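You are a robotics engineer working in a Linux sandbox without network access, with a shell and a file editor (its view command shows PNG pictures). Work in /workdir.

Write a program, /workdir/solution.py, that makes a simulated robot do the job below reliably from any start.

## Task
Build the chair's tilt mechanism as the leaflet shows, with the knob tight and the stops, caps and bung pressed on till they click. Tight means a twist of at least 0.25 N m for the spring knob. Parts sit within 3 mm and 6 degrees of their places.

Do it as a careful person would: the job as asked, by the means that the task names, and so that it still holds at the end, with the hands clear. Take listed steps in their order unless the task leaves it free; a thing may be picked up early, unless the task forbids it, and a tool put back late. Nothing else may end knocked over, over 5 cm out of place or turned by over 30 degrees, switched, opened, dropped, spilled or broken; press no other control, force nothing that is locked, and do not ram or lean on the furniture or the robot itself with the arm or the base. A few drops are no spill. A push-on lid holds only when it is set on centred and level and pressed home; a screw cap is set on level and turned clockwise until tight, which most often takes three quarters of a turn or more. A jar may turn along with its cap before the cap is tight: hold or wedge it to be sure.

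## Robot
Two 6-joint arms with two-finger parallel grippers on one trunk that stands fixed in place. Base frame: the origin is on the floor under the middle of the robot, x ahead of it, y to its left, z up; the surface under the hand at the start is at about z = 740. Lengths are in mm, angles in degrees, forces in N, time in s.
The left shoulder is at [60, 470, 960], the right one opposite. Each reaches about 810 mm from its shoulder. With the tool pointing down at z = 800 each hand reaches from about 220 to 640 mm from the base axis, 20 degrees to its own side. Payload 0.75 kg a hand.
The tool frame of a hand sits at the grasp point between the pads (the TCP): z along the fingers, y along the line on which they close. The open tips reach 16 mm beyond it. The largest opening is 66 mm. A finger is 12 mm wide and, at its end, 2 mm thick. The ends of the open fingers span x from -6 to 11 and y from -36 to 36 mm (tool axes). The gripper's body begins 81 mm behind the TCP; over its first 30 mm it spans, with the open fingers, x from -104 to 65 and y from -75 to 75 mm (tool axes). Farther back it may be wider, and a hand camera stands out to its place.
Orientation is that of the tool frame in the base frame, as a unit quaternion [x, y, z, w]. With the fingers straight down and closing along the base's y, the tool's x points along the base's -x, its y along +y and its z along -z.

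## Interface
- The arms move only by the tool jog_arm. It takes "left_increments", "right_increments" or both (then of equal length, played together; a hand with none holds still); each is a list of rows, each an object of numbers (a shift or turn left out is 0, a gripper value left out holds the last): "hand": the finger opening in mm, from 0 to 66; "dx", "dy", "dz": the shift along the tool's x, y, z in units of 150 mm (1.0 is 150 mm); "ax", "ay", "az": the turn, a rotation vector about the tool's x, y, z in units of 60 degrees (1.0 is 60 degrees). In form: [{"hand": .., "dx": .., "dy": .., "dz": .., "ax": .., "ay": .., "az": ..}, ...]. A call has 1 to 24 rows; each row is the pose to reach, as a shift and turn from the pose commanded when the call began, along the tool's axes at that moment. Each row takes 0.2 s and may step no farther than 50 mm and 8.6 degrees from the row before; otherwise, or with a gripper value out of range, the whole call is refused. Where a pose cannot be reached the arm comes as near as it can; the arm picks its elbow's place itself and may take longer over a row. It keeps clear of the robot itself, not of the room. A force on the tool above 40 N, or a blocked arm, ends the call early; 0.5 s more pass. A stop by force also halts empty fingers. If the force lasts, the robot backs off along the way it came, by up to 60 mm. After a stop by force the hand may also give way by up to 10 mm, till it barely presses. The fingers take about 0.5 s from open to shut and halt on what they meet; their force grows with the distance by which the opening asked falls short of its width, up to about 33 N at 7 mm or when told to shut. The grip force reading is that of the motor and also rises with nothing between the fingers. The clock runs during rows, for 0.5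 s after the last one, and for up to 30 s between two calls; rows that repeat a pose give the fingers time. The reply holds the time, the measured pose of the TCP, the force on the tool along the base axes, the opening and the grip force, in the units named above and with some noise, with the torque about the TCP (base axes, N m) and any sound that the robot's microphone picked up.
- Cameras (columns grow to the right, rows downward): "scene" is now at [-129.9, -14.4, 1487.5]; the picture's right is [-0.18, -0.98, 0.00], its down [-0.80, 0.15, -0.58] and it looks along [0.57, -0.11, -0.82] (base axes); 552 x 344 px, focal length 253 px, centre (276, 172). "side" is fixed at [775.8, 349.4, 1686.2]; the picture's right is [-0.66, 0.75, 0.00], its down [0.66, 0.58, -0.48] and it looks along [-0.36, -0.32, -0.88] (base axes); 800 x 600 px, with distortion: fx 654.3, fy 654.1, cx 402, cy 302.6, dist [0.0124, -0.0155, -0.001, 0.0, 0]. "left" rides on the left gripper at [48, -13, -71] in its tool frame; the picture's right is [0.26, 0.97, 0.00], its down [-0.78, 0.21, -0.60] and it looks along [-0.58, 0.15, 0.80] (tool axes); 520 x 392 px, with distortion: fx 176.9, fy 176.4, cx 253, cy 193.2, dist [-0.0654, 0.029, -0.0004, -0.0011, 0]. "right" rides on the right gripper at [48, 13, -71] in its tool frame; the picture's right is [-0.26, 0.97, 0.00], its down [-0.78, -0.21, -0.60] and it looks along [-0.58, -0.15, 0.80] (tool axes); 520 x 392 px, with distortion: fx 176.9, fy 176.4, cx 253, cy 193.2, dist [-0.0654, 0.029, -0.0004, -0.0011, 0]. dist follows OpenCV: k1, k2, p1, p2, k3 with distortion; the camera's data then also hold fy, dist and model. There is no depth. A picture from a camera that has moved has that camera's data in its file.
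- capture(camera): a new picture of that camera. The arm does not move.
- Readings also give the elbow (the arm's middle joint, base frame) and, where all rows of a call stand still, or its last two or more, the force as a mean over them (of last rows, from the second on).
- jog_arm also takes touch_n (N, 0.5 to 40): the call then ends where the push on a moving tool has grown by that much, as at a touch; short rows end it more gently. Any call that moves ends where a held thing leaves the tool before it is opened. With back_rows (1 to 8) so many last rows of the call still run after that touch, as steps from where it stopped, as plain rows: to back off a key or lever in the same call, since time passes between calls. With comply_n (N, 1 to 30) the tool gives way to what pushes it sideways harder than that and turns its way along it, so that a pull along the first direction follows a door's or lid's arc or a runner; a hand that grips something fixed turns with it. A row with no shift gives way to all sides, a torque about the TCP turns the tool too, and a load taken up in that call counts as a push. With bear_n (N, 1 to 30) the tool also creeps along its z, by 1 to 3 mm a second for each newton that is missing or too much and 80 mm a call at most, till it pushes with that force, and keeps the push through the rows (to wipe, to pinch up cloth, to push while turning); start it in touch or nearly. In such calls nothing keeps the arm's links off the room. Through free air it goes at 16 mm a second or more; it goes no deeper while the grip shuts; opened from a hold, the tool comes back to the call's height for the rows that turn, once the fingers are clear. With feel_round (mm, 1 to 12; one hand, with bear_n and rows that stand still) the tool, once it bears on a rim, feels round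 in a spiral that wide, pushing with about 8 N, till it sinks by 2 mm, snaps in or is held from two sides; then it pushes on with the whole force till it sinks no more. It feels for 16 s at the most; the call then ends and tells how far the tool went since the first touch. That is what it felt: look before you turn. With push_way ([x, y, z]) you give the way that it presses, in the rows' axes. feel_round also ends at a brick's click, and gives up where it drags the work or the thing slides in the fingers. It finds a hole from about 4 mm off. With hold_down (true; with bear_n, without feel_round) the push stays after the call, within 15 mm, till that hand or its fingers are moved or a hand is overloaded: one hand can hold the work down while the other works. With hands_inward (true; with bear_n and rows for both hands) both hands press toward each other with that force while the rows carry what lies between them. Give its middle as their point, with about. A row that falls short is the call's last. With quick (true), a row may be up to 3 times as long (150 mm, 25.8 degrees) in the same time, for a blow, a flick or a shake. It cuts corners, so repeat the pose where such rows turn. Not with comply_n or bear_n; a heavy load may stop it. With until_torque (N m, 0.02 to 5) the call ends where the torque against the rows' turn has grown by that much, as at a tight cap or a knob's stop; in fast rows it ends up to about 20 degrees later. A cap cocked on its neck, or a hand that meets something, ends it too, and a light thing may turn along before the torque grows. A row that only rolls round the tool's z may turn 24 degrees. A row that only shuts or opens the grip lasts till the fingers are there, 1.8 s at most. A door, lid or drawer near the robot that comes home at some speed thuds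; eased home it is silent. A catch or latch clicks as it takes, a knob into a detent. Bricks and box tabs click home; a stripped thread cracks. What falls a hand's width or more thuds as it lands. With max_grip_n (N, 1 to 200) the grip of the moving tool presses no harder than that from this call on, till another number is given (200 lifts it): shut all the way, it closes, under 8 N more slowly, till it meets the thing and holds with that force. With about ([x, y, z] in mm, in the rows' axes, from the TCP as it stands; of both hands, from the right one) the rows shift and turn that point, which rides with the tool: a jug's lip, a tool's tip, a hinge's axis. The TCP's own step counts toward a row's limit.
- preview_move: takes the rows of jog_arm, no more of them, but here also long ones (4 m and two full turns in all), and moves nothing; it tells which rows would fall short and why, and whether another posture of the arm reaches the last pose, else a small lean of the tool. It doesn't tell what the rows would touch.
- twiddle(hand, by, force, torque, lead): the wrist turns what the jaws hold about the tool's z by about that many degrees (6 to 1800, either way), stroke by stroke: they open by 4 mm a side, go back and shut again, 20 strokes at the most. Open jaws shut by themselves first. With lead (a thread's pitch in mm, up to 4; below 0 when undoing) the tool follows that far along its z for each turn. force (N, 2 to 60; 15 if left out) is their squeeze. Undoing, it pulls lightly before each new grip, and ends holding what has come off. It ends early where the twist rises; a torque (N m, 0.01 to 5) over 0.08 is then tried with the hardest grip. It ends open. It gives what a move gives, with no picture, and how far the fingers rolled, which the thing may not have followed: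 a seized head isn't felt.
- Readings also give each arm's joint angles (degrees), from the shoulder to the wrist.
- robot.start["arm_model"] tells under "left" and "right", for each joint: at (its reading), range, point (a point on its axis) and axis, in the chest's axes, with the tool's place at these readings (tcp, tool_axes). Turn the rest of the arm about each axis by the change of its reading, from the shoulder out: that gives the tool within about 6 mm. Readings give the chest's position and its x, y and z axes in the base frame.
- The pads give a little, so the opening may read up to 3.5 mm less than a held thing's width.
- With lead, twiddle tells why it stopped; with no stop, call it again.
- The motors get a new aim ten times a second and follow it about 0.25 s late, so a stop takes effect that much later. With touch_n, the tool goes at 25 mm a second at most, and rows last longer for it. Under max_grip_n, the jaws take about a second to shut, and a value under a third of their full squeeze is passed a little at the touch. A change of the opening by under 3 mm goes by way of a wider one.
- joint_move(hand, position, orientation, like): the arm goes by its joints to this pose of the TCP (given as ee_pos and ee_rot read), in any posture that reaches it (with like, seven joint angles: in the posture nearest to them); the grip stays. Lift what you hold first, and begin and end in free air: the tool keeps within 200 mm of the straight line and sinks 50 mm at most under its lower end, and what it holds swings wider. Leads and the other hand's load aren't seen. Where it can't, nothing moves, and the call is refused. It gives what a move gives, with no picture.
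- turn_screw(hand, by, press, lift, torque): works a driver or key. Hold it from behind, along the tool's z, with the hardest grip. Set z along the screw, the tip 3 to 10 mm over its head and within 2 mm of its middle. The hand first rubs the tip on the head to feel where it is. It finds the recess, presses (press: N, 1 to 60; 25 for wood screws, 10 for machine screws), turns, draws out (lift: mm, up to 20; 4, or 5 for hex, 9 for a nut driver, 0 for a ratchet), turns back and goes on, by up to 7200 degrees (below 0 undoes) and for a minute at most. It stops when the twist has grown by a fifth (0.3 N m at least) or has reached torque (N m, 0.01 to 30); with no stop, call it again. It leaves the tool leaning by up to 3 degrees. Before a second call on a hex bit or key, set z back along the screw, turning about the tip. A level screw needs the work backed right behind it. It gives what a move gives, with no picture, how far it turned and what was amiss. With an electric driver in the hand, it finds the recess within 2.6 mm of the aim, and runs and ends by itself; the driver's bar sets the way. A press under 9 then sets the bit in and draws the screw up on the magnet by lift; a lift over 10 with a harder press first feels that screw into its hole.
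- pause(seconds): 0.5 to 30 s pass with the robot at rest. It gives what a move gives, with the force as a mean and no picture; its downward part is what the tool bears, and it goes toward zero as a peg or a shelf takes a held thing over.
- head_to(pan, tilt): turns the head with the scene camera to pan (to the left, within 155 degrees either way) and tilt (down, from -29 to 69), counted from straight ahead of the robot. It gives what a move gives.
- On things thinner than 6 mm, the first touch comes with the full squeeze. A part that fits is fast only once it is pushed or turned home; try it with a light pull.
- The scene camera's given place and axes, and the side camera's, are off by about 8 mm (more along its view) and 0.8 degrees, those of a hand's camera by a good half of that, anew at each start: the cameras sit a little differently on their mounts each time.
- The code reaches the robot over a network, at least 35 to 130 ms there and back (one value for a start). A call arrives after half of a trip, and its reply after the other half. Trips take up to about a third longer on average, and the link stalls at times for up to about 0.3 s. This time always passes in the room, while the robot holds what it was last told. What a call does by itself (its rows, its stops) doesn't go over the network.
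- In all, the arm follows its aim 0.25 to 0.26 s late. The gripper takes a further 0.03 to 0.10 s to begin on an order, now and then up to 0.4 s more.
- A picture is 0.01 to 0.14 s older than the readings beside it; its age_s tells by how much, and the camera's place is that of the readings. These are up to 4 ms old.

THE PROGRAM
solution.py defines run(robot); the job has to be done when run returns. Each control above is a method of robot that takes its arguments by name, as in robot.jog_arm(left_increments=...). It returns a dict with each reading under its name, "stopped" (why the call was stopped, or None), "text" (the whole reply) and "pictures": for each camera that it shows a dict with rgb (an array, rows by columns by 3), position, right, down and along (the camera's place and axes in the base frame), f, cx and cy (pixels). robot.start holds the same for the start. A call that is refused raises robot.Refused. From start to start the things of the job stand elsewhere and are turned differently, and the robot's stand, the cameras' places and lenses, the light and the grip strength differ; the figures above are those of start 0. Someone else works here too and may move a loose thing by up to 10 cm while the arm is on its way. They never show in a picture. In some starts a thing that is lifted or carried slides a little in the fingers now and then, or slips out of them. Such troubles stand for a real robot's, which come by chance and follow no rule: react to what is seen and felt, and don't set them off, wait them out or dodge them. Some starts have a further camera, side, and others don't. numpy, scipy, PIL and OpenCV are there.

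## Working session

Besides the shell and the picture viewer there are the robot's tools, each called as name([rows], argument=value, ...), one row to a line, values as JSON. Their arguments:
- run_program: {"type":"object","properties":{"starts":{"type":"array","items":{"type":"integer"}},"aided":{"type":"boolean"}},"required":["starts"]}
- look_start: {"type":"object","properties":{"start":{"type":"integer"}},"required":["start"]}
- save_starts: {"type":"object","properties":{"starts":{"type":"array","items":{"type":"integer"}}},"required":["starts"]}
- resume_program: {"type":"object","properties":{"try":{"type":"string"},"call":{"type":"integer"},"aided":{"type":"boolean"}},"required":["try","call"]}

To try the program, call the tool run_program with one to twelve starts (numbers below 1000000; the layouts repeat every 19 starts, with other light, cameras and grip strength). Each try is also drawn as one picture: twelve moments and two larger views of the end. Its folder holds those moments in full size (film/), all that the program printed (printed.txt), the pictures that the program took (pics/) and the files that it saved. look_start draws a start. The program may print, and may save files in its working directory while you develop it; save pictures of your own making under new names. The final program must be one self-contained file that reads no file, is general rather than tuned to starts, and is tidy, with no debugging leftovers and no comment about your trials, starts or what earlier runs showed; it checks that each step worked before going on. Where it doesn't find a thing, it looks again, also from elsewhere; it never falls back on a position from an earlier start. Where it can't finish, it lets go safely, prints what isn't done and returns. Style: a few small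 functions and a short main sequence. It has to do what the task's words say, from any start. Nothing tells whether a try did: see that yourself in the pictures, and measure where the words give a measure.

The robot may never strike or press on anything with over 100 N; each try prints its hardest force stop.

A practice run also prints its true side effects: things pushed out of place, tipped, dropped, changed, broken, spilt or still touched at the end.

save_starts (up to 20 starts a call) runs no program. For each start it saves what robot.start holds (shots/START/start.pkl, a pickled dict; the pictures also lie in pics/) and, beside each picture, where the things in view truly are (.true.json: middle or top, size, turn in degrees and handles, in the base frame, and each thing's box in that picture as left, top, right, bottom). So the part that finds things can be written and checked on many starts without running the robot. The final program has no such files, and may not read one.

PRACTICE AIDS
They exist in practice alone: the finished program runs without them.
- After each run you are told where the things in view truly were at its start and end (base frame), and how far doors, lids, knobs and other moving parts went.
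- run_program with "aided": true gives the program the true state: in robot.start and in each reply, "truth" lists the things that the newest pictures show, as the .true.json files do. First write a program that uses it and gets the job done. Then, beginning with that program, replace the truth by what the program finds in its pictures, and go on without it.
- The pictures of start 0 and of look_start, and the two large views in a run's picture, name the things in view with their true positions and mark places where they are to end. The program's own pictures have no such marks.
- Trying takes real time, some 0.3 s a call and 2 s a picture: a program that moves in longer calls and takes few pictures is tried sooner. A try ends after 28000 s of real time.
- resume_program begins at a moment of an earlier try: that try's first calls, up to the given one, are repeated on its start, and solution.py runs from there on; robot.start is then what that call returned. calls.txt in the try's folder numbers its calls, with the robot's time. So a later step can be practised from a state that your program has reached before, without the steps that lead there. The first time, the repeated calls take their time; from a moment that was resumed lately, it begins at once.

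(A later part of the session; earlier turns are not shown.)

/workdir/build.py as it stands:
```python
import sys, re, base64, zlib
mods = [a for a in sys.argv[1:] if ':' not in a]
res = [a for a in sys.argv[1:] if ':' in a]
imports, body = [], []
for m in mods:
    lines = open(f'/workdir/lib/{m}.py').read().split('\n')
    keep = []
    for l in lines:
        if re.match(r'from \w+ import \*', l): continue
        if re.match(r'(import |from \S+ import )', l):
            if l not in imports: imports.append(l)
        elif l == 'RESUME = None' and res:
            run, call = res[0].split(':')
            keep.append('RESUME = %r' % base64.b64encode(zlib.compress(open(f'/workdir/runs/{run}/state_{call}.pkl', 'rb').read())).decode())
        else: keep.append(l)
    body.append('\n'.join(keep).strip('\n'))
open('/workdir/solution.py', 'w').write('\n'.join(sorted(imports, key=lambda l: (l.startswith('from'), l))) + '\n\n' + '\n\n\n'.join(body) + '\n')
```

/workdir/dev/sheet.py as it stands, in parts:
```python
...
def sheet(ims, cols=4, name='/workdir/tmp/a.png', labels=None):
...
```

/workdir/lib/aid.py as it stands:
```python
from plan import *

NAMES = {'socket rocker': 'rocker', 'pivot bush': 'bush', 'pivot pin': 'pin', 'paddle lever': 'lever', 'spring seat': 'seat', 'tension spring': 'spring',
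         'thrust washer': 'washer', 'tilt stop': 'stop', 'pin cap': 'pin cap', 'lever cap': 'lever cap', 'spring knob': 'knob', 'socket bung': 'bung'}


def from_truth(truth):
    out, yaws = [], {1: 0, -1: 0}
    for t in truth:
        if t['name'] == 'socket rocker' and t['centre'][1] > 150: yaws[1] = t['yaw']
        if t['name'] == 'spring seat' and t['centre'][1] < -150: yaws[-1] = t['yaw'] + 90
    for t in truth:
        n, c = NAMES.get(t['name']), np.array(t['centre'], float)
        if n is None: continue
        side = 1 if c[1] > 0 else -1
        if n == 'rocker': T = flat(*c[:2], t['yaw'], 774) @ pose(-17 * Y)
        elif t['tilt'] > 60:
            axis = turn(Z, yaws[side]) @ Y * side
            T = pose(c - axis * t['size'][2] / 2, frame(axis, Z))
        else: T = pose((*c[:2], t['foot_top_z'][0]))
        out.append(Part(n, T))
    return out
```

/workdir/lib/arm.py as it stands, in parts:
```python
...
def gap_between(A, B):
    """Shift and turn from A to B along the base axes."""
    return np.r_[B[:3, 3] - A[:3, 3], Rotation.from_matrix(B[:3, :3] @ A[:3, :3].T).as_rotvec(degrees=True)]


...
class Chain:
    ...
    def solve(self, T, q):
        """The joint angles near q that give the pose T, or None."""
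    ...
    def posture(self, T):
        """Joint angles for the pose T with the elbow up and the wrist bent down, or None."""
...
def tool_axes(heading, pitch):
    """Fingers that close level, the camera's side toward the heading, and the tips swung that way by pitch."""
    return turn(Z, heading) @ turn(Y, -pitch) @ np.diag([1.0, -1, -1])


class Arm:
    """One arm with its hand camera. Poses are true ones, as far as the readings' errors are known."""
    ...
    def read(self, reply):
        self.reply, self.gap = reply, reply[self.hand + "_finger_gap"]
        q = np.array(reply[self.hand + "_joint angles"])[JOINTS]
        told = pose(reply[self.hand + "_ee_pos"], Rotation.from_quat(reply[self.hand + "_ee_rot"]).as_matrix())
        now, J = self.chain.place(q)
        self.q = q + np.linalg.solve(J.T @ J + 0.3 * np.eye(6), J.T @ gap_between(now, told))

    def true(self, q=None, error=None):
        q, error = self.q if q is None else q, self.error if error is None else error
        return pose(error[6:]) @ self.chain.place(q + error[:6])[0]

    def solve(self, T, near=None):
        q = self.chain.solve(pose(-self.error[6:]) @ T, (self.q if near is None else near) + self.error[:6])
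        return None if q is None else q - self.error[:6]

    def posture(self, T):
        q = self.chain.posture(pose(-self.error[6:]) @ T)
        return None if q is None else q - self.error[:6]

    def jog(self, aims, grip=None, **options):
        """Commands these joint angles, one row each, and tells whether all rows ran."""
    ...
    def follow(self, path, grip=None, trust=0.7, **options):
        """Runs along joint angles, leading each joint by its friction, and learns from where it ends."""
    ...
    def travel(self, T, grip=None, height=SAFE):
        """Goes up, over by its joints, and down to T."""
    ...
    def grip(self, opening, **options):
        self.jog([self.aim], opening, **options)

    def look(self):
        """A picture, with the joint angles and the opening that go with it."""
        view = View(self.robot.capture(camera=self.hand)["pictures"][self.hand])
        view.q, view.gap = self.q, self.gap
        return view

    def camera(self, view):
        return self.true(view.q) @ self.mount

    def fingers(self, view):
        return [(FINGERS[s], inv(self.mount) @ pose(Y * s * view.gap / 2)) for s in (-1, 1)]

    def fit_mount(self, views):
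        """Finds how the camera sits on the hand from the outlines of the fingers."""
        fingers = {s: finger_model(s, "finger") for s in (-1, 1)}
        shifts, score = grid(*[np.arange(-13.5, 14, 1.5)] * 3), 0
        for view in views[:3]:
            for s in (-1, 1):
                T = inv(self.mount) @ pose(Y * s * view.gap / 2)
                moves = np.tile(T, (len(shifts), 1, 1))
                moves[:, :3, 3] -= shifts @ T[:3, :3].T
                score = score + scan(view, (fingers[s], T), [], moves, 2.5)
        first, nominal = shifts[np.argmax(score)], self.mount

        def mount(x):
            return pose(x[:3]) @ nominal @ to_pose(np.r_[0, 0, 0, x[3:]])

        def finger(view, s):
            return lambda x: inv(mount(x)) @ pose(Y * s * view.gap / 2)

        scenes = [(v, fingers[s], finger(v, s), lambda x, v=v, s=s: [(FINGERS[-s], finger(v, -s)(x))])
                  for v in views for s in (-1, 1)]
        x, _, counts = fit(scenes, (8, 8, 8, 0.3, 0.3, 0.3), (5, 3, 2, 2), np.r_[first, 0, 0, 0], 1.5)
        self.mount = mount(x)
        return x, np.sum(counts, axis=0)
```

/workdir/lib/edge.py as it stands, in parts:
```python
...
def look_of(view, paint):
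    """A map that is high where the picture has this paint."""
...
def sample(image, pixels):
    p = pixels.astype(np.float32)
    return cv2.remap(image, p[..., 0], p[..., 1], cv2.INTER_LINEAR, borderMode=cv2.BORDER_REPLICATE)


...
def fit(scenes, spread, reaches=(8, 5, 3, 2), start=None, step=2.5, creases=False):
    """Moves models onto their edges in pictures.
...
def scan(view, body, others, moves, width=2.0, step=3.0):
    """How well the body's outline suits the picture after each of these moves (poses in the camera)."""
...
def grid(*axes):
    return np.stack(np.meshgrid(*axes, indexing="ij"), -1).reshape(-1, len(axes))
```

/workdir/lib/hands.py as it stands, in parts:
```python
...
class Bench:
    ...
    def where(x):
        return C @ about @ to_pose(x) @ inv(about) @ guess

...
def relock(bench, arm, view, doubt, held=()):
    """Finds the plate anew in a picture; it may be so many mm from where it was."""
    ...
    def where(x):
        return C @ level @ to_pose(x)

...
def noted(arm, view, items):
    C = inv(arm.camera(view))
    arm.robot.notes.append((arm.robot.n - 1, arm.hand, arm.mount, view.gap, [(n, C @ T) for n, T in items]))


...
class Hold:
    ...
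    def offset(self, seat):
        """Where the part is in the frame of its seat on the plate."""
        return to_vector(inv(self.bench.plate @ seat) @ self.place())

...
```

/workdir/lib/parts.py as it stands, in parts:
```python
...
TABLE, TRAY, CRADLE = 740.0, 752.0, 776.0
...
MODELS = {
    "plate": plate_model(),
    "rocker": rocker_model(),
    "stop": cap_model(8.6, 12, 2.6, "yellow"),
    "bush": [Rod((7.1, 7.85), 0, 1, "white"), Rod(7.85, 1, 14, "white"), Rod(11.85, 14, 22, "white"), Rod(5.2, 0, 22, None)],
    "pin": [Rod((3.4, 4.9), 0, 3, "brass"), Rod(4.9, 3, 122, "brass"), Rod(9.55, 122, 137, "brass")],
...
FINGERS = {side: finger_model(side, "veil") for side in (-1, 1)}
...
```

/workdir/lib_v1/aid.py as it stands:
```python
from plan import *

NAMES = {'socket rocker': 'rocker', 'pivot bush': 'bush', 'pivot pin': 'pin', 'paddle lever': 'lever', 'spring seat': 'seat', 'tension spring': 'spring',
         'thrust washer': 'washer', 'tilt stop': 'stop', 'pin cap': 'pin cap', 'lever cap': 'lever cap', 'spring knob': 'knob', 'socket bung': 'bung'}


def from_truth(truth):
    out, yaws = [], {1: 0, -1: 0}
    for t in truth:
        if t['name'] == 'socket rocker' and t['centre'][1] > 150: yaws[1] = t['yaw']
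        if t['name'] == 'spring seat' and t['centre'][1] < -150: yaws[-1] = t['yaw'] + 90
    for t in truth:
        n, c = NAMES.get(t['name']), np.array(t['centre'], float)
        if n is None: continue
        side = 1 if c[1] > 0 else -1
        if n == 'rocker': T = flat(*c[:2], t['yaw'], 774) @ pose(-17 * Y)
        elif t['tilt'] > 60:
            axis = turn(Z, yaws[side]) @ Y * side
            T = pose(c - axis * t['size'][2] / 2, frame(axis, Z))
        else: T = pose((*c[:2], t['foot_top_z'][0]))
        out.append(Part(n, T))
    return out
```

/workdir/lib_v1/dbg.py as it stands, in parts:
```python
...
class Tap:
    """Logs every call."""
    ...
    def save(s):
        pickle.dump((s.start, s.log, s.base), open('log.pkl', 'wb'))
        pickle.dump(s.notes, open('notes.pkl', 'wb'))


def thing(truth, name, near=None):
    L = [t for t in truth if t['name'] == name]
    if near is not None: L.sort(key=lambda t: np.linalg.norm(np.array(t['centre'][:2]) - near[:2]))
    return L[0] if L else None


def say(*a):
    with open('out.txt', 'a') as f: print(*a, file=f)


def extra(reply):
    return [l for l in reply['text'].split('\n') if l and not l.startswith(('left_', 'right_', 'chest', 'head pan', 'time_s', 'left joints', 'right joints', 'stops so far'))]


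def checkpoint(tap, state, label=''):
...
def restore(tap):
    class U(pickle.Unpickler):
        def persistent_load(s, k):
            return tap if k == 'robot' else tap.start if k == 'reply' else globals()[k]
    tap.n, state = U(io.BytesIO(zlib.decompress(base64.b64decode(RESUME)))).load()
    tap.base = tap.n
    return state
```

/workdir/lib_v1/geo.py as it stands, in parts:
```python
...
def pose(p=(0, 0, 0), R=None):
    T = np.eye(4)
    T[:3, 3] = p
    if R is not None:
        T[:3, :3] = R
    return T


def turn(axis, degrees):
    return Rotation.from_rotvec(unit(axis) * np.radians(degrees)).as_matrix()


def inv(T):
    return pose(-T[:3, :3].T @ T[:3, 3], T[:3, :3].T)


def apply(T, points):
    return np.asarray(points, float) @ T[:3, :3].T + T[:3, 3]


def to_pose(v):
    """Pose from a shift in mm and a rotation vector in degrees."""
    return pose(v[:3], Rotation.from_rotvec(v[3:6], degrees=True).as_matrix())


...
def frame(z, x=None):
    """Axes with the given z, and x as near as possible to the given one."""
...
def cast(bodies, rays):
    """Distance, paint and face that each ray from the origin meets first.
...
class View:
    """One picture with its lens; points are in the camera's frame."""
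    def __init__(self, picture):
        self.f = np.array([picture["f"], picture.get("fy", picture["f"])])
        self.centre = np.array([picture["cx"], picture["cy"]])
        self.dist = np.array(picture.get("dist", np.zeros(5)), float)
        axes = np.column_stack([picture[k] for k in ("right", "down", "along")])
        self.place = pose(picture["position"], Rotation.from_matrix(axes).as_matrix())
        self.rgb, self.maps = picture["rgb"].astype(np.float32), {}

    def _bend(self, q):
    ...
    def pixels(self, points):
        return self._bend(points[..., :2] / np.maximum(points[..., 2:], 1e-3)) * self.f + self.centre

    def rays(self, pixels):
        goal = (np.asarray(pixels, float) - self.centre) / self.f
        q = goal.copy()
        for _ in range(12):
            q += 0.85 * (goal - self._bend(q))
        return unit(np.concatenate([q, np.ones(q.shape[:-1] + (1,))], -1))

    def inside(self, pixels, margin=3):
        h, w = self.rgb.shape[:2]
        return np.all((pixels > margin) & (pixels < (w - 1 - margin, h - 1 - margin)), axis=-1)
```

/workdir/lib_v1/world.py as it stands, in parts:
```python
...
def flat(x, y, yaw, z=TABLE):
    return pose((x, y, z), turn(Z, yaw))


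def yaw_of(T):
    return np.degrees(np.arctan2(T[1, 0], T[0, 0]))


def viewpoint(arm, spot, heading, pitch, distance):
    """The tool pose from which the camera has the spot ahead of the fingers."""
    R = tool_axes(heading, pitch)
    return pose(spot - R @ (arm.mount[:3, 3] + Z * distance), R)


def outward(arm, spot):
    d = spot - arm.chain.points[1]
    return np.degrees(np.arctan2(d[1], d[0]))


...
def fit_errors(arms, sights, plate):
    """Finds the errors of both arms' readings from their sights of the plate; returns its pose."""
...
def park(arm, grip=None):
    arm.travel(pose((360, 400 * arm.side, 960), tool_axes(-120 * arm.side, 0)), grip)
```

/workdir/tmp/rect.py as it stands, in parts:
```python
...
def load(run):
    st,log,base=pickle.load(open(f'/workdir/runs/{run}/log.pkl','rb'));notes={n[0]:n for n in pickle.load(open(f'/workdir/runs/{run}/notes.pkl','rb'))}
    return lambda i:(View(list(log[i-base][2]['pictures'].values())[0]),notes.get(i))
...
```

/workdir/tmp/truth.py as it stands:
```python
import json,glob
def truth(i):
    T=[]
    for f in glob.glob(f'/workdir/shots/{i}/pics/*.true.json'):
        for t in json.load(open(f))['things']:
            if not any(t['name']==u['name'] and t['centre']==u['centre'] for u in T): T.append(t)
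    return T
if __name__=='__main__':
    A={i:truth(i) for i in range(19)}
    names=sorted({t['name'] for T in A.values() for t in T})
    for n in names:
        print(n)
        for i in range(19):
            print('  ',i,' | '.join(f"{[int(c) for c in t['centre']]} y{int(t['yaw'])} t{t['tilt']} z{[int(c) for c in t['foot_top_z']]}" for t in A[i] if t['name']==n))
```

```bash
cd /workdir; cat > lib/x13.py <<'EOF'
from x7 import *


def roll(arm, by, step=22, **options):
    n = int(abs(by) / step) + 1
    return arm.jog([arm.aim + np.r_[np.zeros(5), by * (k + 1) / n] for k in range(n)], **options)


def land(arm, T, within=1.0):
    q = arm.solve(T)
    back = arm.solve(pose(4 * Z) @ T, q) - q
    back = np.sign(back) * np.maximum(np.abs(back), (0.3, 0.5, 0.8, 0.3, 0.3, 0.3))
    for _ in range(4):
        arm.follow([q + back, q + back, q + back / 2, q], trust=0.85)
        miss = gap_between(T, arm.true())
        say('   land', miss, arm.q - q, arm.reply[arm.hand + '_ft_force'])
        if np.linalg.norm(miss[:3] * (1, 1, 0.5)) < within: break


def run(robot):
    robot = Tap(robot)
    try:
        S = restore(robot)
        bench, hold, seat = S['bench'], S['hold'], S['seat']
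        arm = hold.arm
        depth = hold.offset(seat)[2]
        for k in range(16):
            arm.grip(64)
            roll(arm, -150 - arm.q[5])
            view = arm.look()
            relock(bench, arm, view, 6, [(MODELS['knob'], bench.plate @ seat @ pose(depth * Z))])
            knob = bench.plate @ seat @ pose(depth * Z)
            noted(arm, view, [('knob', knob), ('plate', bench.plate)])
            say(thing(robot.seen, 'spring knob'), thing(robot.seen, 'cheek plate')['yaw'], thing(robot.seen, 'thrust washer'))
            land(arm, pose(apply(knob, 31 * Z), frame(-knob[:3, 2], arm.true()[:3, 0])))
            arm.grip(0)
            for j in range(3):
                before = arm.q[5]
                ran = roll(arm, 100, 12, until_torque=0.45)
                depth -= (arm.q[5] - before) / 360 * 1.25
                say(k, j, round(arm.q[5] - before), arm.gap, apply(inv(knob), arm.true()[:3, 3]), arm.reply[arm.hand + '_ft_torque'][2], extra(arm.reply))
                if not ran: break
            if not ran: break
        checkpoint(robot, S, 'tight')
        arm.look()
        say(thing(robot.seen, 'spring knob'), thing(robot.seen, 'cheek plate')['yaw'], thing(robot.seen, 'thrust washer'))
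    finally:
        robot.save()
EOF
python build.py geo edge parts arm world plan dbg aid hands x7 x13 036_start15:712
```

```text
(no output)
```

resume_program(try="036_start15", call=712, aided=true)

```text
start 15: the program ran to its end; ended at 1183 s after 74 calls; force stops 0; side effects: tilt knob is still touched; picture: runs/038_start15/film.png
truly, at the start (base frame, mm): cheek plate middle [410.0, -15.0, 786.0], turned -90.0 degrees; socket rocker middle [549.0, 329.0, 785.0], turned -1.0 degrees; pivot bush middle [379.0, 311.0, 776.0], turned 89.0 degrees; pivot bush middle [345.0, -263.0, 776.0], turned 90.0 degrees; pivot pin middle [270.0, -333.0, 776.0], turned -25.0 degrees; paddle lever middle [304.0, 334.0, 776.0], turned -53.0 degrees; spring seat middle [420.0, -260.0, 766.0], turned -90.0 degrees; tension spring middle [585.0, -368.0, 762.0], turned 125.0 degrees; thrust washer middle [420.0, -402.0, 764.0], turned -90.0 degrees; tilt stop middle [341.0, 334.0, 758.0], turned -4.0 degrees; tilt stop middle [429.0, 98.0, 746.0], turned 40.0 degrees; tilt stop middle [361.0, 174.0, 746.0], turned -120.0 degrees; pin cap middle [381.0, 394.0, 776.0], turned 7.0 degrees; lever cap middle [345.0, -349.0, 776.0], turned 63.0 degrees; spring knob middle [312.0, -188.0, 756.0], turned -89.0 degrees; socket bung middle [497.0, -452.0, 752.0], turned 45.0 degrees
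truly, at the end (base frame, mm): cheek plate middle [387.0, -42.0, 786.0], turned -82.0 degrees; socket rocker middle [394.0, -41.0, 781.0], turned -81.0 degrees; pivot bush middle [371.0, -1.0, 770.0], turned 72.0 degrees; pivot bush middle [383.0, -86.0, 770.0], turned 84.0 degrees; paddle lever middle [318.0, 4.0, 769.0], turned -79.0 degrees; spring seat middle [433.0, -35.0, 770.0], turned -99.0 degrees; tension spring middle [432.0, -35.0, 792.0], turned 105.0 degrees; thrust washer middle [433.0, -35.0, 816.0], turned -143.0 degrees; tilt stop middle [478.0, -42.0, 750.0], turned 128.0 degrees; tilt stop middle [313.0, -33.0, 750.0], turned 22.0 degrees; pin cap middle [368.0, 19.0, 769.0], turned 14.0 degrees; lever cap middle [331.0, -91.0, 771.0], turned -127.0 degrees; spring knob middle [432.0, -36.0, 835.0], turned 39.0 degrees; socket bung middle [497.0, -452.0, 752.0], turned 45.0 degrees; lever board middle [425.0, 332.0, 757.0], turned -91.0 degrees; tilt mechanism leaflet middle [680.0, -21.0, 873.0], turned -87.0 degrees
```

```bash
cd /workdir; sed -e "s/'size': \[[^]]*\], //g; s/'name': //g; s/'centre': //g; s/  */ /g" runs/038_start15/out.txt | cut -c1-200
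```

```text
 plate [ 0.19 0.49 0.47 -0.32 -0.14 0.72] (245, 253) [0.15 0.13 0.51 0.16 0.26 0.07]
{'spring knob', [432.0, -36.0, 844.0], 'yaw': -81.0, 'tilt': 0, 'foot_top_z': [827.0, 860.0]} -82.0 {'thrust washer', [433.0, -35.0, 817.0], 'yaw': -143.0, 'tilt': 0, 'foot_top_z': [814.0, 819.0]}
 land [ 0.19 1.25 1.12 0.15 -0.11 0.42] [ 0.06 0.09 -0.39 0.01 0.11 -0.36] [1.7, 2.9, 3.5]
 land [-0.61 1.23 -0.39 0.07 -0.18 -0.07] [ 0.16 0.01 0.06 -0.09 -0.24 0.24] [1.4, 2.4, 2.3]
 land [-3.25 -1.81 -2.37 -0.75 0.63 -0.07] [ 0.13 0.09 0.3 -0. 0.6 0.2 ] [-9.6, -11.5, 0.0]
 land [ 1. 3.12 3.26 0.58 -0.44 -0.05] [ 0.11 0.02 -0.67 0.04 -0.08 0.15] [-0.6, 0.8, 2.0]
0 0 99 47.3 [ 1.51 0.32 33.07] 0.16 []
0 1 100 47.3 [-2.1 -0.91 32.33] 0.11 []
0 2 100 47.3 [-2.54 2.46 31.73] 0.12 []
 plate [-0.64 0.3 0.35 -0.29 -0.25 0.15] (221, 233) [0.18 0.12 0.5 0.15 0.31 0.07]
{'spring knob', [432.0, -35.0, 842.0], 'yaw': -18.0, 'tilt': 0, 'foot_top_z': [826.0, 859.0]} -82.0 {'thrust washer', [433.0, -35.0, 817.0], 'yaw': -143.0, 'tilt': 0, 'foot_top_z': [814.0, 819.0]}
 land [ 0.88 -1.46 -0.61 -0.23 0.08 -0.22] [-0.13 0.11 -0.09 -0.08 0.21 0.09] [-4.9, -5.4, 1.3]
 land [ 0.3 0.03 -2.7 0.02 0.2 0.14] [-0.08 0.32 -0.09 0.17 -0.12 -0.24] [2.3, 3.5, 1.8]
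 land [-0.1 -0.57 -0.93 -0.06 -0.01 0. ] [-0.01 -0.08 0.34 -0.05 -0.22 -0. ] [2.4, 2.4, 1.7]
1 0 100 47.3 [-0.12 0.31 28.95] 0.09 []
1 1 100 47.3 [-0.15 0.64 28.36] 0.16 []
1 2 100 47.3 [ 0.07 0.42 27.96] 0.11 []
 plate [-0.01 -0.07 0.24 -0.31 -0.26 -0.11] (221, 232) [0.18 0.13 0.5 0.15 0.31 0.08]
{'spring knob', [432.0, -35.0, 841.0], 'yaw': 43.0, 'tilt': 0, 'foot_top_z': [825.0, 858.0]} -82.0 {'thrust washer', [433.0, -35.0, 817.0], 'yaw': -143.0, 'tilt': 0, 'foot_top_z': [814.0, 819.0]}
 land [-1.67 0.49 1.75 -0.08 0.08 0.38] [ 0.16 -0.18 0. 0.01 0.29 -0.23] [-7.3, -7.9, -0.1]
 land [ 3.84 2.07 3.06 0.59 -0.43 -0.2 ] [-0.18 0.37 -1.31 0.05 0.21 0.02] [1.0, 2.1, 1.7]
 land [-0.97 -0.12 -2.25 -0.19 0.07 -0.1 ] [ 0.09 0.09 0.27 -0.07 -0.17 0.2 ] [0.8, 1.2, 1.2]
 land [-0.08 -1.08 1.05 0.24 0.11 -0.11] [-0.15 -0.46 0.68 0.24 -0.33 -0.07] [-0.1, 0.1, 2.4]
2 0 100 47.1 [-0.56 0.43 31.4 ] 0.07 []
2 1 100 47.1 [ 0.81 1.42 31.1 ] 0.11 []
2 2 100 46.9 [ 1.49 -0.14 30.61] 0.08 []
 plate [-0.15 0.01 0.29 -0.35 -0.28 -0.15] (223, 233) [0.17 0.12 0.53 0.15 0.28 0.07]
{'spring knob', [433.0, -35.0, 840.0], 'yaw': 104.0, 'tilt': 0, 'foot_top_z': [823.0, 856.0]} -82.0 {'thrust washer', [433.0, -35.0, 817.0], 'yaw': -143.0, 'tilt': 0, 'foot_top_z': [814.0, 819.0]}
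 land [ 1.66 0.31 1.01 0.23 -0.37 0.34] [-0.06 -0.09 -0.03 -0.13 -0.29 -0.39] [1.8, 1.5, 2.0]
 land [-0.77 -1.25 -0.9 -0.25 0.24 -0.13] [-0.03 -0.04 0.26 0.02 0.13 0.1 ] [-4.4, -5.3, 0.1]
 land [-2.84 -0.09 -3.43 -0.18 0. -0.26] [ 0.25 -0.29 1.22 -0.12 -0.79 0.53] [2.7, 4.0, 1.5]
 land [ 0.64 0.43 1.49 -0.09 0.17 0.03] [-0.04 0.39 -1.03 0.07 0.82 -0.09] [-5.2, -3.8, 2.4]
3 0 99 46.8 [ 0.82 0.19 32.11] 0.11 []
3 1 100 46.8 [ 0.14 0.19 31.24] 0.06 []
3 2 100 46.8 [ 0.18 0.74 30.73] 0.09 []
 plate [ 0.37 -0.22 0.33 -0.39 -0.24 -0.03] (222, 233) [0.18 0.14 0.55 0.15 0.31 0.08]
{'spring knob', [433.0, -35.0, 839.0], 'yaw': 167.0, 'tilt': 0, 'foot_top_z': [822.0, 855.0]} -82.0 {'thrust washer', [433.0, -35.0, 817.0], 'yaw': -143.0, 'tilt': 0, 'foot_top_z': [814.0, 819.0]}
 land [ 3.41 -0.57 4.67 0.16 -0.19 0.09] [-0.28 0.09 -1.07 -0.04 0.73 -0.37] [1.5, 2.3, 2.9]
 land [-0.46 0.3 -0.42 -0.07 -0.13 -0.04] [ 0.11 -0.04 0.16 -0.15 -0.16 0.17] [0.7, 0.6, 2.4]
4 0 99 46.6 [-1.15 0.64 28.55] 0.13 []
4 1 100 46.6 [ 0.12 1.45 28.07] 0.14 []
4 2 100 46.6 [ 0.62 0.42 27.59] 0.11 []
 plate [-0.47 0.74 0.37 -0.28 -0.12 0.26] (232, 236) [0.16 0.1 0.44 0.14 0.27 0.07]
{'spring knob', [433.0, -35.0, 837.0], 'yaw': -133.0, 'tilt': 0, 'foot_top_z': [821.0, 854.0]} -82.0 {'thrust washer', [433.0, -35.0, 817.0], 'yaw': -143.0, 'tilt': 0, 'foot_top_z': [814.0, 819.0]}
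 land [-0.7 -0.49 -6.27 0.02 0.19 -0. ] [-0.03 0.17 0.89 0.16 -0.95 -0.06] [3.5, 5.1, 1.1]
 land [-1.31 1.01 0.46 -0.39 0.4 -0.17] [ 0.15 0.6 -1.23 0.06 1.19 0.31] [-7.1, -7.9, 0.5]
 land [ 0.2 -0.7 -0.85 0.29 -0.31 0.09] [-0.04 -0.55 1.23 -0.05 -1.1 -0.13] [3.3, 4.1, 1.8]
5 0 99 46.6 [-0.72 -0.08 29.69] 0.13 []
5 1 100 46.6 [ 0.59 0.73 29.24] 0.12 []
5 2 100 46.6 [ 1.38 -0.57 28.88] 0.16 []
 plate [-0.48 0.91 -0.13 -0.13 -0.08 -0.03] (225, 232) [0.17 0.11 0.47 0.15 0.29 0.07]
{'spring knob', [433.0, -36.0, 836.0], 'yaw': -71.0, 'tilt': 0, 'foot_top_z': [820.0, 853.0]} -82.0 {'thrust washer', [433.0, -35.0, 817.0], 'yaw': -143.0, 'tilt': 0, 'foot_top_z': [814.0, 819.0]}
 land [-1.47 -2.05 -2.07 -0.27 0.31 0.11] [-0.04 -0.25 0.88 0.06 -0.23 -0.16] [3.2, 1.9, 0.4]
 land [ 1.06 1.52 3.78 0.01 -0.08 0.05] [ 0.04 0.36 -1.43 -0.05 1. -0.01] [-5.1, -7.7, 0.2]
 land [ 1.58 1.63 -0.93 0.32 -0.14 0.12] [-0.05 0.4 -0.59 0.11 -0.14 -0.18] [2.8, 1.6, 1.2]
 land [-0.84 0.43 1.09 0.22 0.03 -0. ] [ 0.03 -0.29 0.35 0.17 -0.21 0.01] [3.5, 2.9, 2.1]
6 0 100 46.6 [ 0.28 -0.74 30.89] 0.08 []
6 1 100 46.6 [ 0.33 -0.45 30.57] 0.3 []
6 2 56 46.8 [-1.51 -1.75 30.56] -0.45 ['stopped in row 6 (right hand): the torque grew by the amount asked; the commanded pose is now the measured one']
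CHECKPOINT 785 tight
{'spring knob', [432.0, -36.0, 835.0], 'yaw': 39.0, 'tilt': 0, 'foot_top_z': [819.0, 852.0]} -82.0 {'thrust washer', [433.0, -35.0, 816.0], 'yaw': -143.0, 'tilt': 0, 'foot_top_z': [814.0, 819.0]}
```

```bash
cd /workdir; cat dev/sheet.py; ls dev shots/3 shots/3/pics; cat > tmp/v.py <<'EOF'
import sys;sys.path.insert(0,'/workdir/lib');sys.path.append('/workdir/dev')
from dbg import *
from sheet import sheet
ims=[]
for i in (3,9,14):
    s=pickle.load(open(f'/workdir/shots/{i}/start.pkl','rb'))
    for c in ('left','right','scene'):
        im=s['pictures'][c]['rgb']; o=np.zeros((392,552,3),np.uint8); o[:im.shape[0],:im.shape[1]]=im; ims.append(o)
sheet(ims,3)
for i in range(19):
    s=pickle.load(open(f'/workdir/shots/{i}/start.pkl','rb'))
    print(i,list(s['pictures']),s['left_ee_pos'],s['right_ee_pos'],s['pictures']['scene']['position'],s['head pan, tilt'])
EOF
python tmp/v.py
```

```text
import sys, pickle, numpy as np, cv2
def pics(run):
    st,log=pickle.load(open(f'/workdir/runs/{run}/log.pkl','rb'))
    return [list(o['pictures'].values())[0] for n,k,o in log if n=='capture']
def sheet(ims, cols=4, name='/workdir/tmp/a.png', labels=None):
    H=max(i.shape[0] for i in ims);W=max(i.shape[1] for i in ims)
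    rows=(len(ims)+cols-1)//cols
    S=np.zeros((rows*H,cols*W,3),np.uint8)
    for j,i in enumerate(ims):
        i=np.ascontiguousarray(i).copy()
        if labels is not None: cv2.putText(i,str(labels[j]),(4,18),0,0.6,(0,255,255),2)
        S[j//cols*H:j//cols*H+i.shape[0],j%cols*W:j%cols*W+i.shape[1]]=i
    cv2.imwrite(name,S[...,::-1])
def gam(im,g=0.6): return (255*(im/255.)**g).astype(np.uint8)
dev:
base0.py
bundle.py
cam15.pkl
edge.py
fing.pkl
fing.py
geo.py
kin.py
mounts.pkl
obs.pkl
obs2.pkl
obs3.pkl
sheet.py
t1.py
t10.py
t11.py
t12.py
t13.py
t14.py
t15.py
t16.py
t17.py
t2.py
t3.py
t4.py
t5.py
t6.py
t7.py
t8.py
t9.py
viz.py

shots/3:
pics
start.pkl

shots/3/pics:
000_left.json
000_left.png
000_left.true.json
000_right.json
000_right.png
000_right.true.json
000_scene.json
000_scene.png
000_scene.true.json
000_side.json
000_side.png
000_side.true.json
0 ['scene', 'right', 'left', 'side'] [328.6, 133.0, 1056.7] [315.7, -160.0, 1079.5] [-129.9  -14.4 1487.5] [-10.6, 54.7]
1 ['scene', 'right', 'left', 'side'] [338.5, 101.2, 980.8] [318.0, -153.5, 1026.7] [-120.6    9.8 1498.7] [6.5, 46.9]
2 ['scene', 'right', 'left', 'side'] [350.0, 46.0, 1009.9] [400.4, -303.9, 1026.0] [-118.4   -3.1 1501.6] [-2.0, 45.0]
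3 ['scene', 'right', 'left', 'side'] [355.9, 218.7, 1065.3] [329.2, -126.3, 1055.9] [-121.3   14.2 1497.6] [9.5, 47.4]
4 ['scene', 'right', 'left', 'side'] [351.5, 17.3, 978.1] [356.9, -274.1, 1089.6] [-132.9   -9.9 1483.3] [-7.6, 57.8]
5 ['scene', 'right', 'left', 'side'] [339.1, 99.5, 1006.3] [354.9, -220.3, 1008.9] [-129.     8.  1487.3] [5.8, 54.8]
6 ['scene', 'right', 'left', 'side'] [335.8, 108.7, 1040.3] [394.6, -296.5, 1020.9] [-121.    10.3 1498.3] [6.8, 47.2]
7 ['scene', 'right', 'left', 'side'] [348.3, 53.2, 979.4] [467.4, -328.0, 1002.3] [-119.7   -6.8 1499.6] [-4.5, 46.3]
8 ['scene', 'right', 'left', 'side'] [307.0, 176.4, 1071.5] [335.3, -109.5, 1041.7] [-122.4   14.8 1497.2] [9.9, 47.9]
9 ['scene', 'right', 'left', 'side'] [339.2, 96.3, 1040.0] [299.8, -188.9, 1097.1] [-114.5   -0.8 1508.5] [-0.5, 40.6]
10 ['scene', 'right', 'left', 'side'] [278.4, 79.8, 1065.8] [376.2, -243.4, 1038.3] [-125.4   -1.5 1491.3] [-1.1, 51.9]
11 ['scene', 'right', 'left', 'side'] [277.2, 82.3, 1070.7] [330.1, -256.7, 1058.9] [-117.1  -12.9 1503.9] [-8.2, 43.3]
12 ['scene', 'right', 'left', 'side'] [349.2, 44.5, 979.3] [390.6, -284.5, 1027.7] [-120.7  -19.1 1501.1] [-12.5, 45.3]
13 ['scene', 'right', 'left', 'side'] [371.5, 191.7, 1010.9] [331.3, -120.3, 981.2] [-119.   -16.5 1503. ] [-10.6, 44.2]
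14 ['scene', 'right', 'left', 'side'] [351.5, 23.3, 979.2] [365.5, -271.0, 1058.0] [-126.8   -6.5 1489.8] [-4.6, 53.0]
15 ['scene', 'right', 'left', 'side'] [332.3, 119.7, 979.4] [264.1, -118.4, 1070.5] [-139.7    6.6 1476.5] [5.6, 63.3]
16 ['scene', 'right', 'left', 'side'] [349.0, 55.4, 1027.6] [291.2, -202.0, 1105.9] [-116.    14.3 1507.9] [8.9, 41.1]
17 ['scene', 'right', 'left', 'side'] [334.9, 113.6, 1019.1] [365.6, -201.0, 1039.3] [-136.5  -11.1 1480. ] [-8.9, 60.4]
18 ['scene', 'right', 'left', 'side'] [347.7, 59.5, 1028.9] [405.2, -424.9, 1066.0] [-125.3   -1.4 1491.5] [-1.0, 51.8]
```

View /workdir/tmp/a.png

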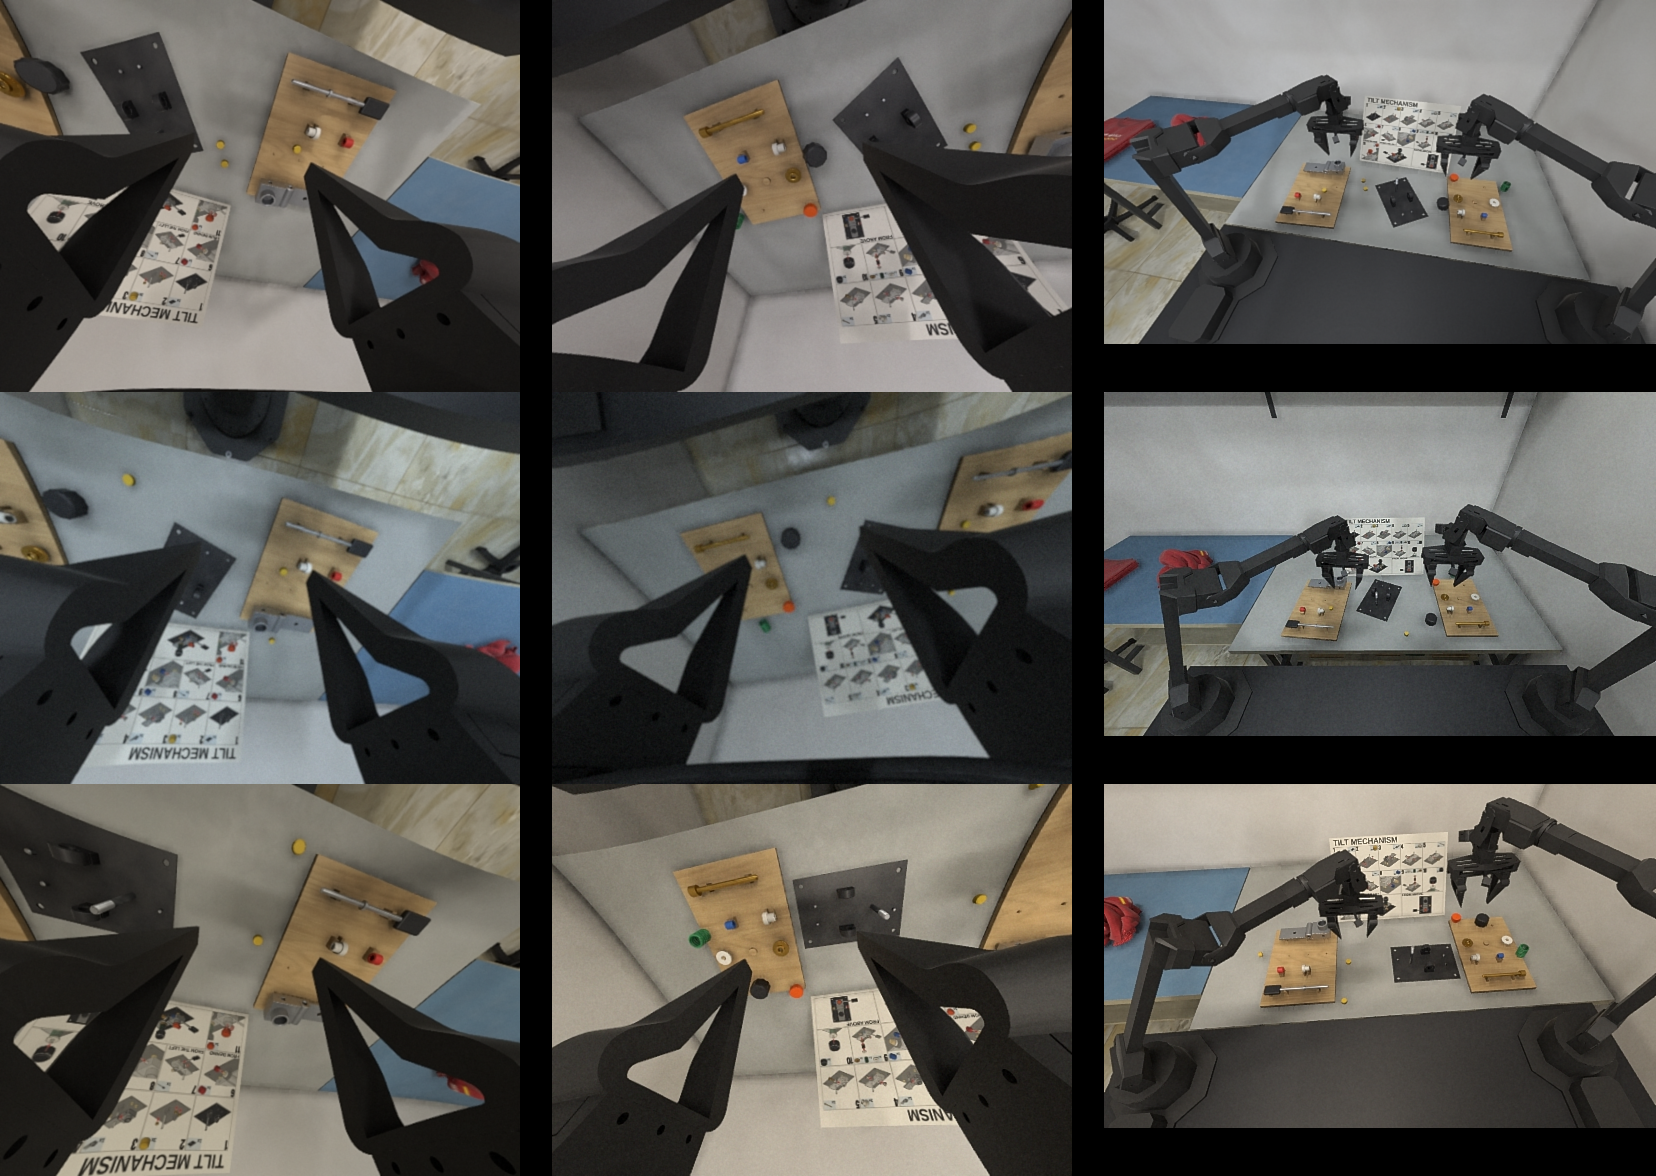

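```bash
cd /workdir; cat > tmp/v.py <<'EOF'
import sys;sys.path.insert(0,'/workdir/tmp')
from truth import truth
names=set()
for i in range(19):
    T=truth(i); names|={t['name'] for t in T}
    s=''
    for t in T:
        if 'leaflet' in t['name'] or 'board' in t['name'] or 'plate' in t['name']: s+=' %s %s %s y%d |'%(t['name'].split()[-1][:4],[int(c) for c in t['centre']],[int(c) for c in t['size']] if i<2 else '',t['yaw'])
    print(i,s)
    s='      '
    for t in T:
        if t['name'] in('tilt stop','spring knob','tension spring','socket bung'): s+=' %s(%d,%d,%d%s)'%(t['name'].split()[-1][:4],*t['centre'][:2],t['foot_top_z'][0]-740,' t%d'%t['tilt'] if t['tilt'] else '')
    print(s)
print(names)
EOF
python tmp/v.py
```

```text
0  plat [520, -39, 786] [150, 220, 92] y151 |
       spri(324,-524,0 t90) stop(496,266,12) stop(424,177,12) stop(530,132,0) knob(570,-261,-1 t23) bung(435,-251,0)
1  plat [461, 63, 786] [150, 220, 92] y-142 |
       spri(618,-191,12) stop(620,164,0) stop(634,540,0) stop(513,365,12) knob(599,-260,12) bung(415,-420,0)
2  plat [433, -100, 786]  y-81 |
       spri(552,-525,12) stop(432,386,0) stop(589,-75,0) stop(632,177,0) knob(563,-409,12) bung(315,-310,0)
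3  plat [442, 25, 786]  y-61 |
       spri(571,-412,0) stop(427,348,12) stop(518,199,0) stop(474,180,0) knob(438,-146,0 t15) bung(582,-196,12)
4  plat [362, -168, 786]  y84 |
       spri(538,-204,0) stop(436,120,0) stop(479,425,0 t90) stop(466,28,0) knob(523,-465,12) bung(531,-285,12)
5  plat [415, -112, 786]  y-86 |
       spri(591,-208,0) stop(410,510,0) stop(400,234,12) stop(521,100,0) knob(633,-354,0) bung(423,-490,0)
6  plat [389, -43, 786]  y-179 |
       spri(618,-351,0) stop(503,115,0) stop(568,118,0) stop(591,31,0) knob(413,-465,0) bung(568,-454,0)
7  plat [420, -124, 786]  y-97 |
       spri(574,-145,0) stop(457,126,0) stop(554,160,0) stop(271,191,0) knob(486,-464,0) bung(412,-449,0)
8  plat [425, 63, 786]  y-178 |
       spri(356,-175,0) stop(678,364,0) stop(673,243,0) stop(390,363,12) knob(439,-130,0) bung(620,-232,12)
9  plat [532, -7, 786]  y67 |
       spri(693,-394,0 t90) stop(711,256,0) stop(462,215,12) stop(341,-113,0) knob(404,-224,0) bung(613,-285,12)
10  plat [416, -83, 786]  y106 |
       spri(342,-231,12) stop(340,96,0) stop(592,180,0) stop(298,173,0) knob(371,-467,0) bung(583,-82,0)
11  plat [508, -51, 786]  y-105 |
       spri(348,-161,0) stop(411,119,0) stop(465,203,12) stop(482,129,0) knob(574,-238,0) bung(674,-365,0)
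12  plat [379, -93, 786]  y-86 |
       spri(455,-518,0) stop(440,113,0) stop(306,308,12) stop(548,-110,0) knob(590,-366,0) bung(317,-235,0)
13  plat [516, -8, 786]  y1 |
       spri(375,-180,0) stop(362,333,12) stop(330,497,0) stop(332,-22,0) knob(473,-475,0) bung(350,-85,0)
14  plat [413, -197, 786]  y0 |
       spri(411,-530,12) stop(488,374,-1 t90) stop(281,76,0) stop(433,64,0) knob(572,-442,12) bung(592,-348,12)
15  plat [410, -15, 786]  y-90 |
       spri(585,-368,0) stop(341,334,12) stop(429,98,0) stop(361,174,0) knob(312,-188,0) bung(497,-452,0)
16  plat [426, -62, 786]  y178 |
       spri(524,-528,0) stop(292,45,0) stop(570,-23,0) stop(577,-137,0) knob(591,-462,-2 t29) bung(585,-329,12)
17  plat [476, -82, 786]  y90 |
       spri(440,-192,0) stop(410,471,0) stop(656,347,0) stop(596,190,-2 t90) knob(657,-347,0) bung(388,-462,-11 t63)
18  plat [514, -40, 786]  y171 |
       spri(533,-203,0) stop(373,34,0) stop(419,113,12) stop(671,223,0) knob(309,-298,-3 t19) bung(466,-585,0)
{'tension spring', 'pivot bush', 'socket bung', 'spring seat', 'spring knob', 'socket rocker', 'thrust washer', 'cheek plate', 'pivot pin', 'tilt stop', 'lever cap', 'pin cap', 'paddle lever'}
```

```bash
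cd /workdir; cp -r lib lib_v2; python - <<'EOF'
import re
p='lib/geo.py'; s=open(p).read()
s=s.replace('''        self.rgb, self.maps = picture["rgb"].astype(np.float32), {}
''','''        self.rgb, self.maps, self.veils = picture["rgb"].astype(np.float32), {}, []
''')
s=s.replace('''    def inside(self, pixels, margin=3):''','''    def seen(self, bodies):
        """The room's bodies as they lie in the camera's frame, with what hides them."""
        back = inv(self.place)
        return self.veils + [(solids, back @ T) for solids, T in bodies]

    def inside(self, pixels, margin=3):''')
open(p,'w').write(s)
p='lib/arm.py'; s=open(p).read()
a=s.index('    def look(self):'); b=s.index('    def fit_mount')
s=s[:a]+'''    def look(self):
        """A picture, with the joint angles and the opening that go with it."""
        view = View(self.robot.capture(camera=self.hand)["pictures"][self.hand])
        view.q, view.gap = self.q, self.gap
        return self.situate(view)

    def situate(self, view):
        view.place = self.true(view.q) @ self.mount
        view.veils = [(FINGERS[s], inv(self.mount) @ pose(Y * s * view.gap / 2)) for s in (-1, 1)]
        return view

    def camera(self, view):
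        return view.place

    def fingers(self, view):
        return view.veils

'''+s[b:]
open(p,'w').write(s)
EOF
cat > lib/survey.py <<'EOF'
from world import *
from dbg import *

CELL = 2.5
FLOOR = np.stack(np.meshgrid(np.arange(150, 820, CELL), np.arange(-720, 720, CELL), indexing="ij"), -1)


def overhead(view, image, z):
    """The image as it lies on the level z, and how well each cell of that level is seen."""
    if "clear" not in view.maps:
        h, w = view.rgb.shape[:2]
        free = np.isinf(cast(view.veils, view.rays(grid(np.arange(0, h, 4), np.arange(0, w, 4))[:, ::-1]))[0])
        free = cv2.erode(free.reshape(-1, (w + 3) // 4).astype(np.float32), np.ones((3, 3)))
        view.maps["clear"] = cv2.resize(free, (w, h))
    if z not in view.maps:
        P = apply(inv(view.place), np.dstack([FLOOR, np.full(FLOOR.shape[:2], z)]))
        uv = view.pixels(P).astype(np.float32)
        weight = sample(view.maps["clear"], uv) * view.inside(uv) * (P[..., 2] > 0)
        view.maps[z] = uv, (weight * (250 / np.linalg.norm(P, axis=2)) ** 3).astype(np.float32)
    uv, weight = view.maps[z]
    return sample(image, uv), weight


def find_plate(view):
    """The plate's pose as the head sees it, but for half a turn."""
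    dark, seen = overhead(view, look_of(view, "dark"), TABLE)
    dark = np.where(seen > 0, np.tanh(2 * (dark - np.percentile(dark[seen > 0], 40)) - 1), 0).astype(np.float32)
    cells, best = grid(*[np.arange(-64, 65) * CELL] * 2), (-np.inf,)
    for yaw in range(0, 180, 4):
        out = (np.abs(cells @ turn(Z, yaw)[:2, :2]) - (75, 110)).max(1).reshape(129, 129)
        inner, rim = (out < -2), (out > 2) & (out < 16)
        score = cv2.filter2D(dark, -1, (inner / inner.sum() - rim / rim.sum()).astype(np.float32))
        best = max(best, (score.max(), *FLOOR.reshape(-1, 2)[score.argmax()], yaw))
    return flat(*best[1:]), best[0]
EOF
cat > tmp/v.py <<'EOF'
import sys;sys.path.insert(0,'/workdir/lib');sys.path.insert(0,'/workdir/tmp')
from survey import *
from truth import truth
for i in range(19):
    s=pickle.load(open(f'/workdir/shots/{i}/start.pkl','rb'))
    t0=time.time();T,sc=find_plate(View(s['pictures']['scene']));t=thing(truth(i),'cheek plate')
    print(i,T[:2,3]-t['centre'][:2],round((yaw_of(T)-t['yaw']+90)%180-90),round(sc,2),round(time.time()-t0,2))
EOF
python tmp/v.py
```

```text
0 [30. -6.] 1 1.32 0.43
1 [ 9. -8.] -2 1.34 0.42
2 [-15.5   2.5] 1 1.47 0.42
3 [-12.   0.] 1 1.41 0.4
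4 [ 3. -7.] 0 1.39 0.4
5 [ 27.5 -13. ] -2 1.38 0.4
6 [28.5 -4.5] 3 1.35 0.43
7 [10.   6.5] 1 1.35 0.4
8 [10.   9.5] 2 1.36 0.43
9 [-2.  -0.5] 1 1.45 0.39
10 [ 9.  -9.5] 2 1.41 0.38
11 [ 7. -9.] 1 1.41 0.45
12 [6.  0.5] 2 1.44 0.42
13 [-1.  3.] -1 1.31 0.41
14 [-13.  -3.] 0 1.42 0.4
15 [17.5 -5. ] -2 1.39 0.39
16 [-16.   7.] -2 1.45 0.42
17 [-1.   9.5] 2 1.4 0.39
18 [  6.  -17.5] 1 1.45 0.4
```

```bash
cd /workdir; cat >> lib/survey.py <<'EOF'


def plate_in(view, guess, doubt):
    """The plate's pose in the camera, from a guess in the room that may be so many mm off."""
    T, plate = inv(view.place) @ guess, MODELS["plate"]
    if doubt:
        steps = np.arange(-doubt, doubt + 0.1, 4.0)
        moves = T @ np.array([flat(*g, 0) for g in grid(steps, steps, np.arange(-12, 13, 3))])
        T = moves[np.argmax(scan(view, (plate, T), view.veils, moves, 5, 9))]
    spread, reaches = ((10, 10, 10, 3, 3, 3), (16, 10, 6, 4, 3, 2)) if doubt else ((3, 3, 3, 1, 1, 1), (5, 3, 2))
    x, _, (count,) = fit([(view, plate, lambda x: T @ to_pose(x), lambda x: view.veils)], spread, reaches)
    return T @ to_pose(x), count


def stud_score(view, T):
    steel, rest = ([s for s in MODELS["plate"] if (s.paint == "steel") == want] for want in (True, False))
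    return scan(view, (steel, T), view.veils + [(rest, T)], T[None], 1.5, 2)[0]


def tour(arm, spot):
    """Pictures of the spot from all round, and of the table on the arm's side."""
    views, back = [], outward(arm, spot) + 180
    for turned, pitch, distance in ((50, -25, 230), (0, -40, 220), (-40, -25, 230), (-70, 0, 230),
                                    (-110, 35, 210), (-130, 20, 210), (-130, 45, 220)):
        for more in np.array((0, 10, 20)) * (1 if abs(turned) > 90 else -1):
            T = viewpoint(arm, spot, back - turned * arm.side, pitch + more, distance)
            T[2, 3] = max(T[2, 3], 875)
            if arm.posture(T) is not None:
                arm.travel(T, 10 if len(views) == 2 else 66, 875)
                views.append(arm.look())
                break
    return views, sweep(arm)


def sweep(arm):
    views = []
    for x, y, pitch in ((400, 170, 15), (550, 260, 10), (540, 420, -15), (370, 390, -5)):
        arm.travel(pose((x, y * arm.side, 930), tool_axes(-90 * arm.side, pitch)), 66)
        views.append(arm.look())
    park(arm)
    return views


def calibrate(robot, arms):
    """Looks round, and finds the plate and the errors of the arms. Returns the plate's pose and the pictures."""
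    for arm in arms:
        park(arm, 66)
    robot.head_to(pan=0, tilt=52)
    plate, score = find_plate(View(robot.capture(camera="scene")["pictures"]["scene"]))
    say('scene', plate[:2, 3], yaw_of(plate), score)
    tours, found = [tour(arm, plate[:3, 3] + 20 * Z) for arm in arms], []
    for arm, (near, far) in zip(arms, tours):
        say(arm.hand, len(near), 'mount', *arm.fit_mount(near + far[:2]))
        found += [(arm, view, plate_in(arm.situate(view), plate, 56)[0]) for view in near]
    scores = [sum(stud_score(view, T @ flat(0, 0, yaw, 0)) for _, view, T in found) for yaw in (0, 180)]
    half = flat(0, 0, 180 * np.argmax(scores), 0)
    fits = [(arm, view, *plate_in(view, view.place @ T @ half, 0)) for arm, view, T in found]
    say('stud', scores, [c for *_, c in fits])
    plate, res = fit_errors(arms, [(arm, view.q, T) for arm, view, T, (good, all_) in fits if good > 0.6 * all_], plate @ half)
    say('errors', np.abs(res).mean(0), np.abs(res).max(0), plate[:3, 3], yaw_of(plate), arms[0].error, arms[1].error)
    return plate, [arm.situate(view) for arm, (near, far) in zip(arms, tours) for view in near + far]
EOF
cat > lib/x14.py <<'EOF'
from survey import *


def run(robot):
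    robot = Tap(robot)
    try:
        arms = [Arm(robot, h) for h in ('left', 'right')]
        plate, views = calibrate(robot, arms)
        robot.capture(camera='scene')
        t = thing(robot.seen, 'cheek plate')
        say('TRUE', t['centre'], t['yaw'])
        checkpoint(robot, dict(arms=arms, plate=plate), 'surveyed')
        pickle.dump((plate, [(v.rgb.astype(np.uint8), v.f, v.centre, v.dist, v.place, [T for _, T in v.veils], v.q) for v in views]), open('views.pkl', 'wb'))
    finally:
        robot.save()
EOF
python build.py geo edge parts arm world dbg survey x14
```

```text
(no output)
```

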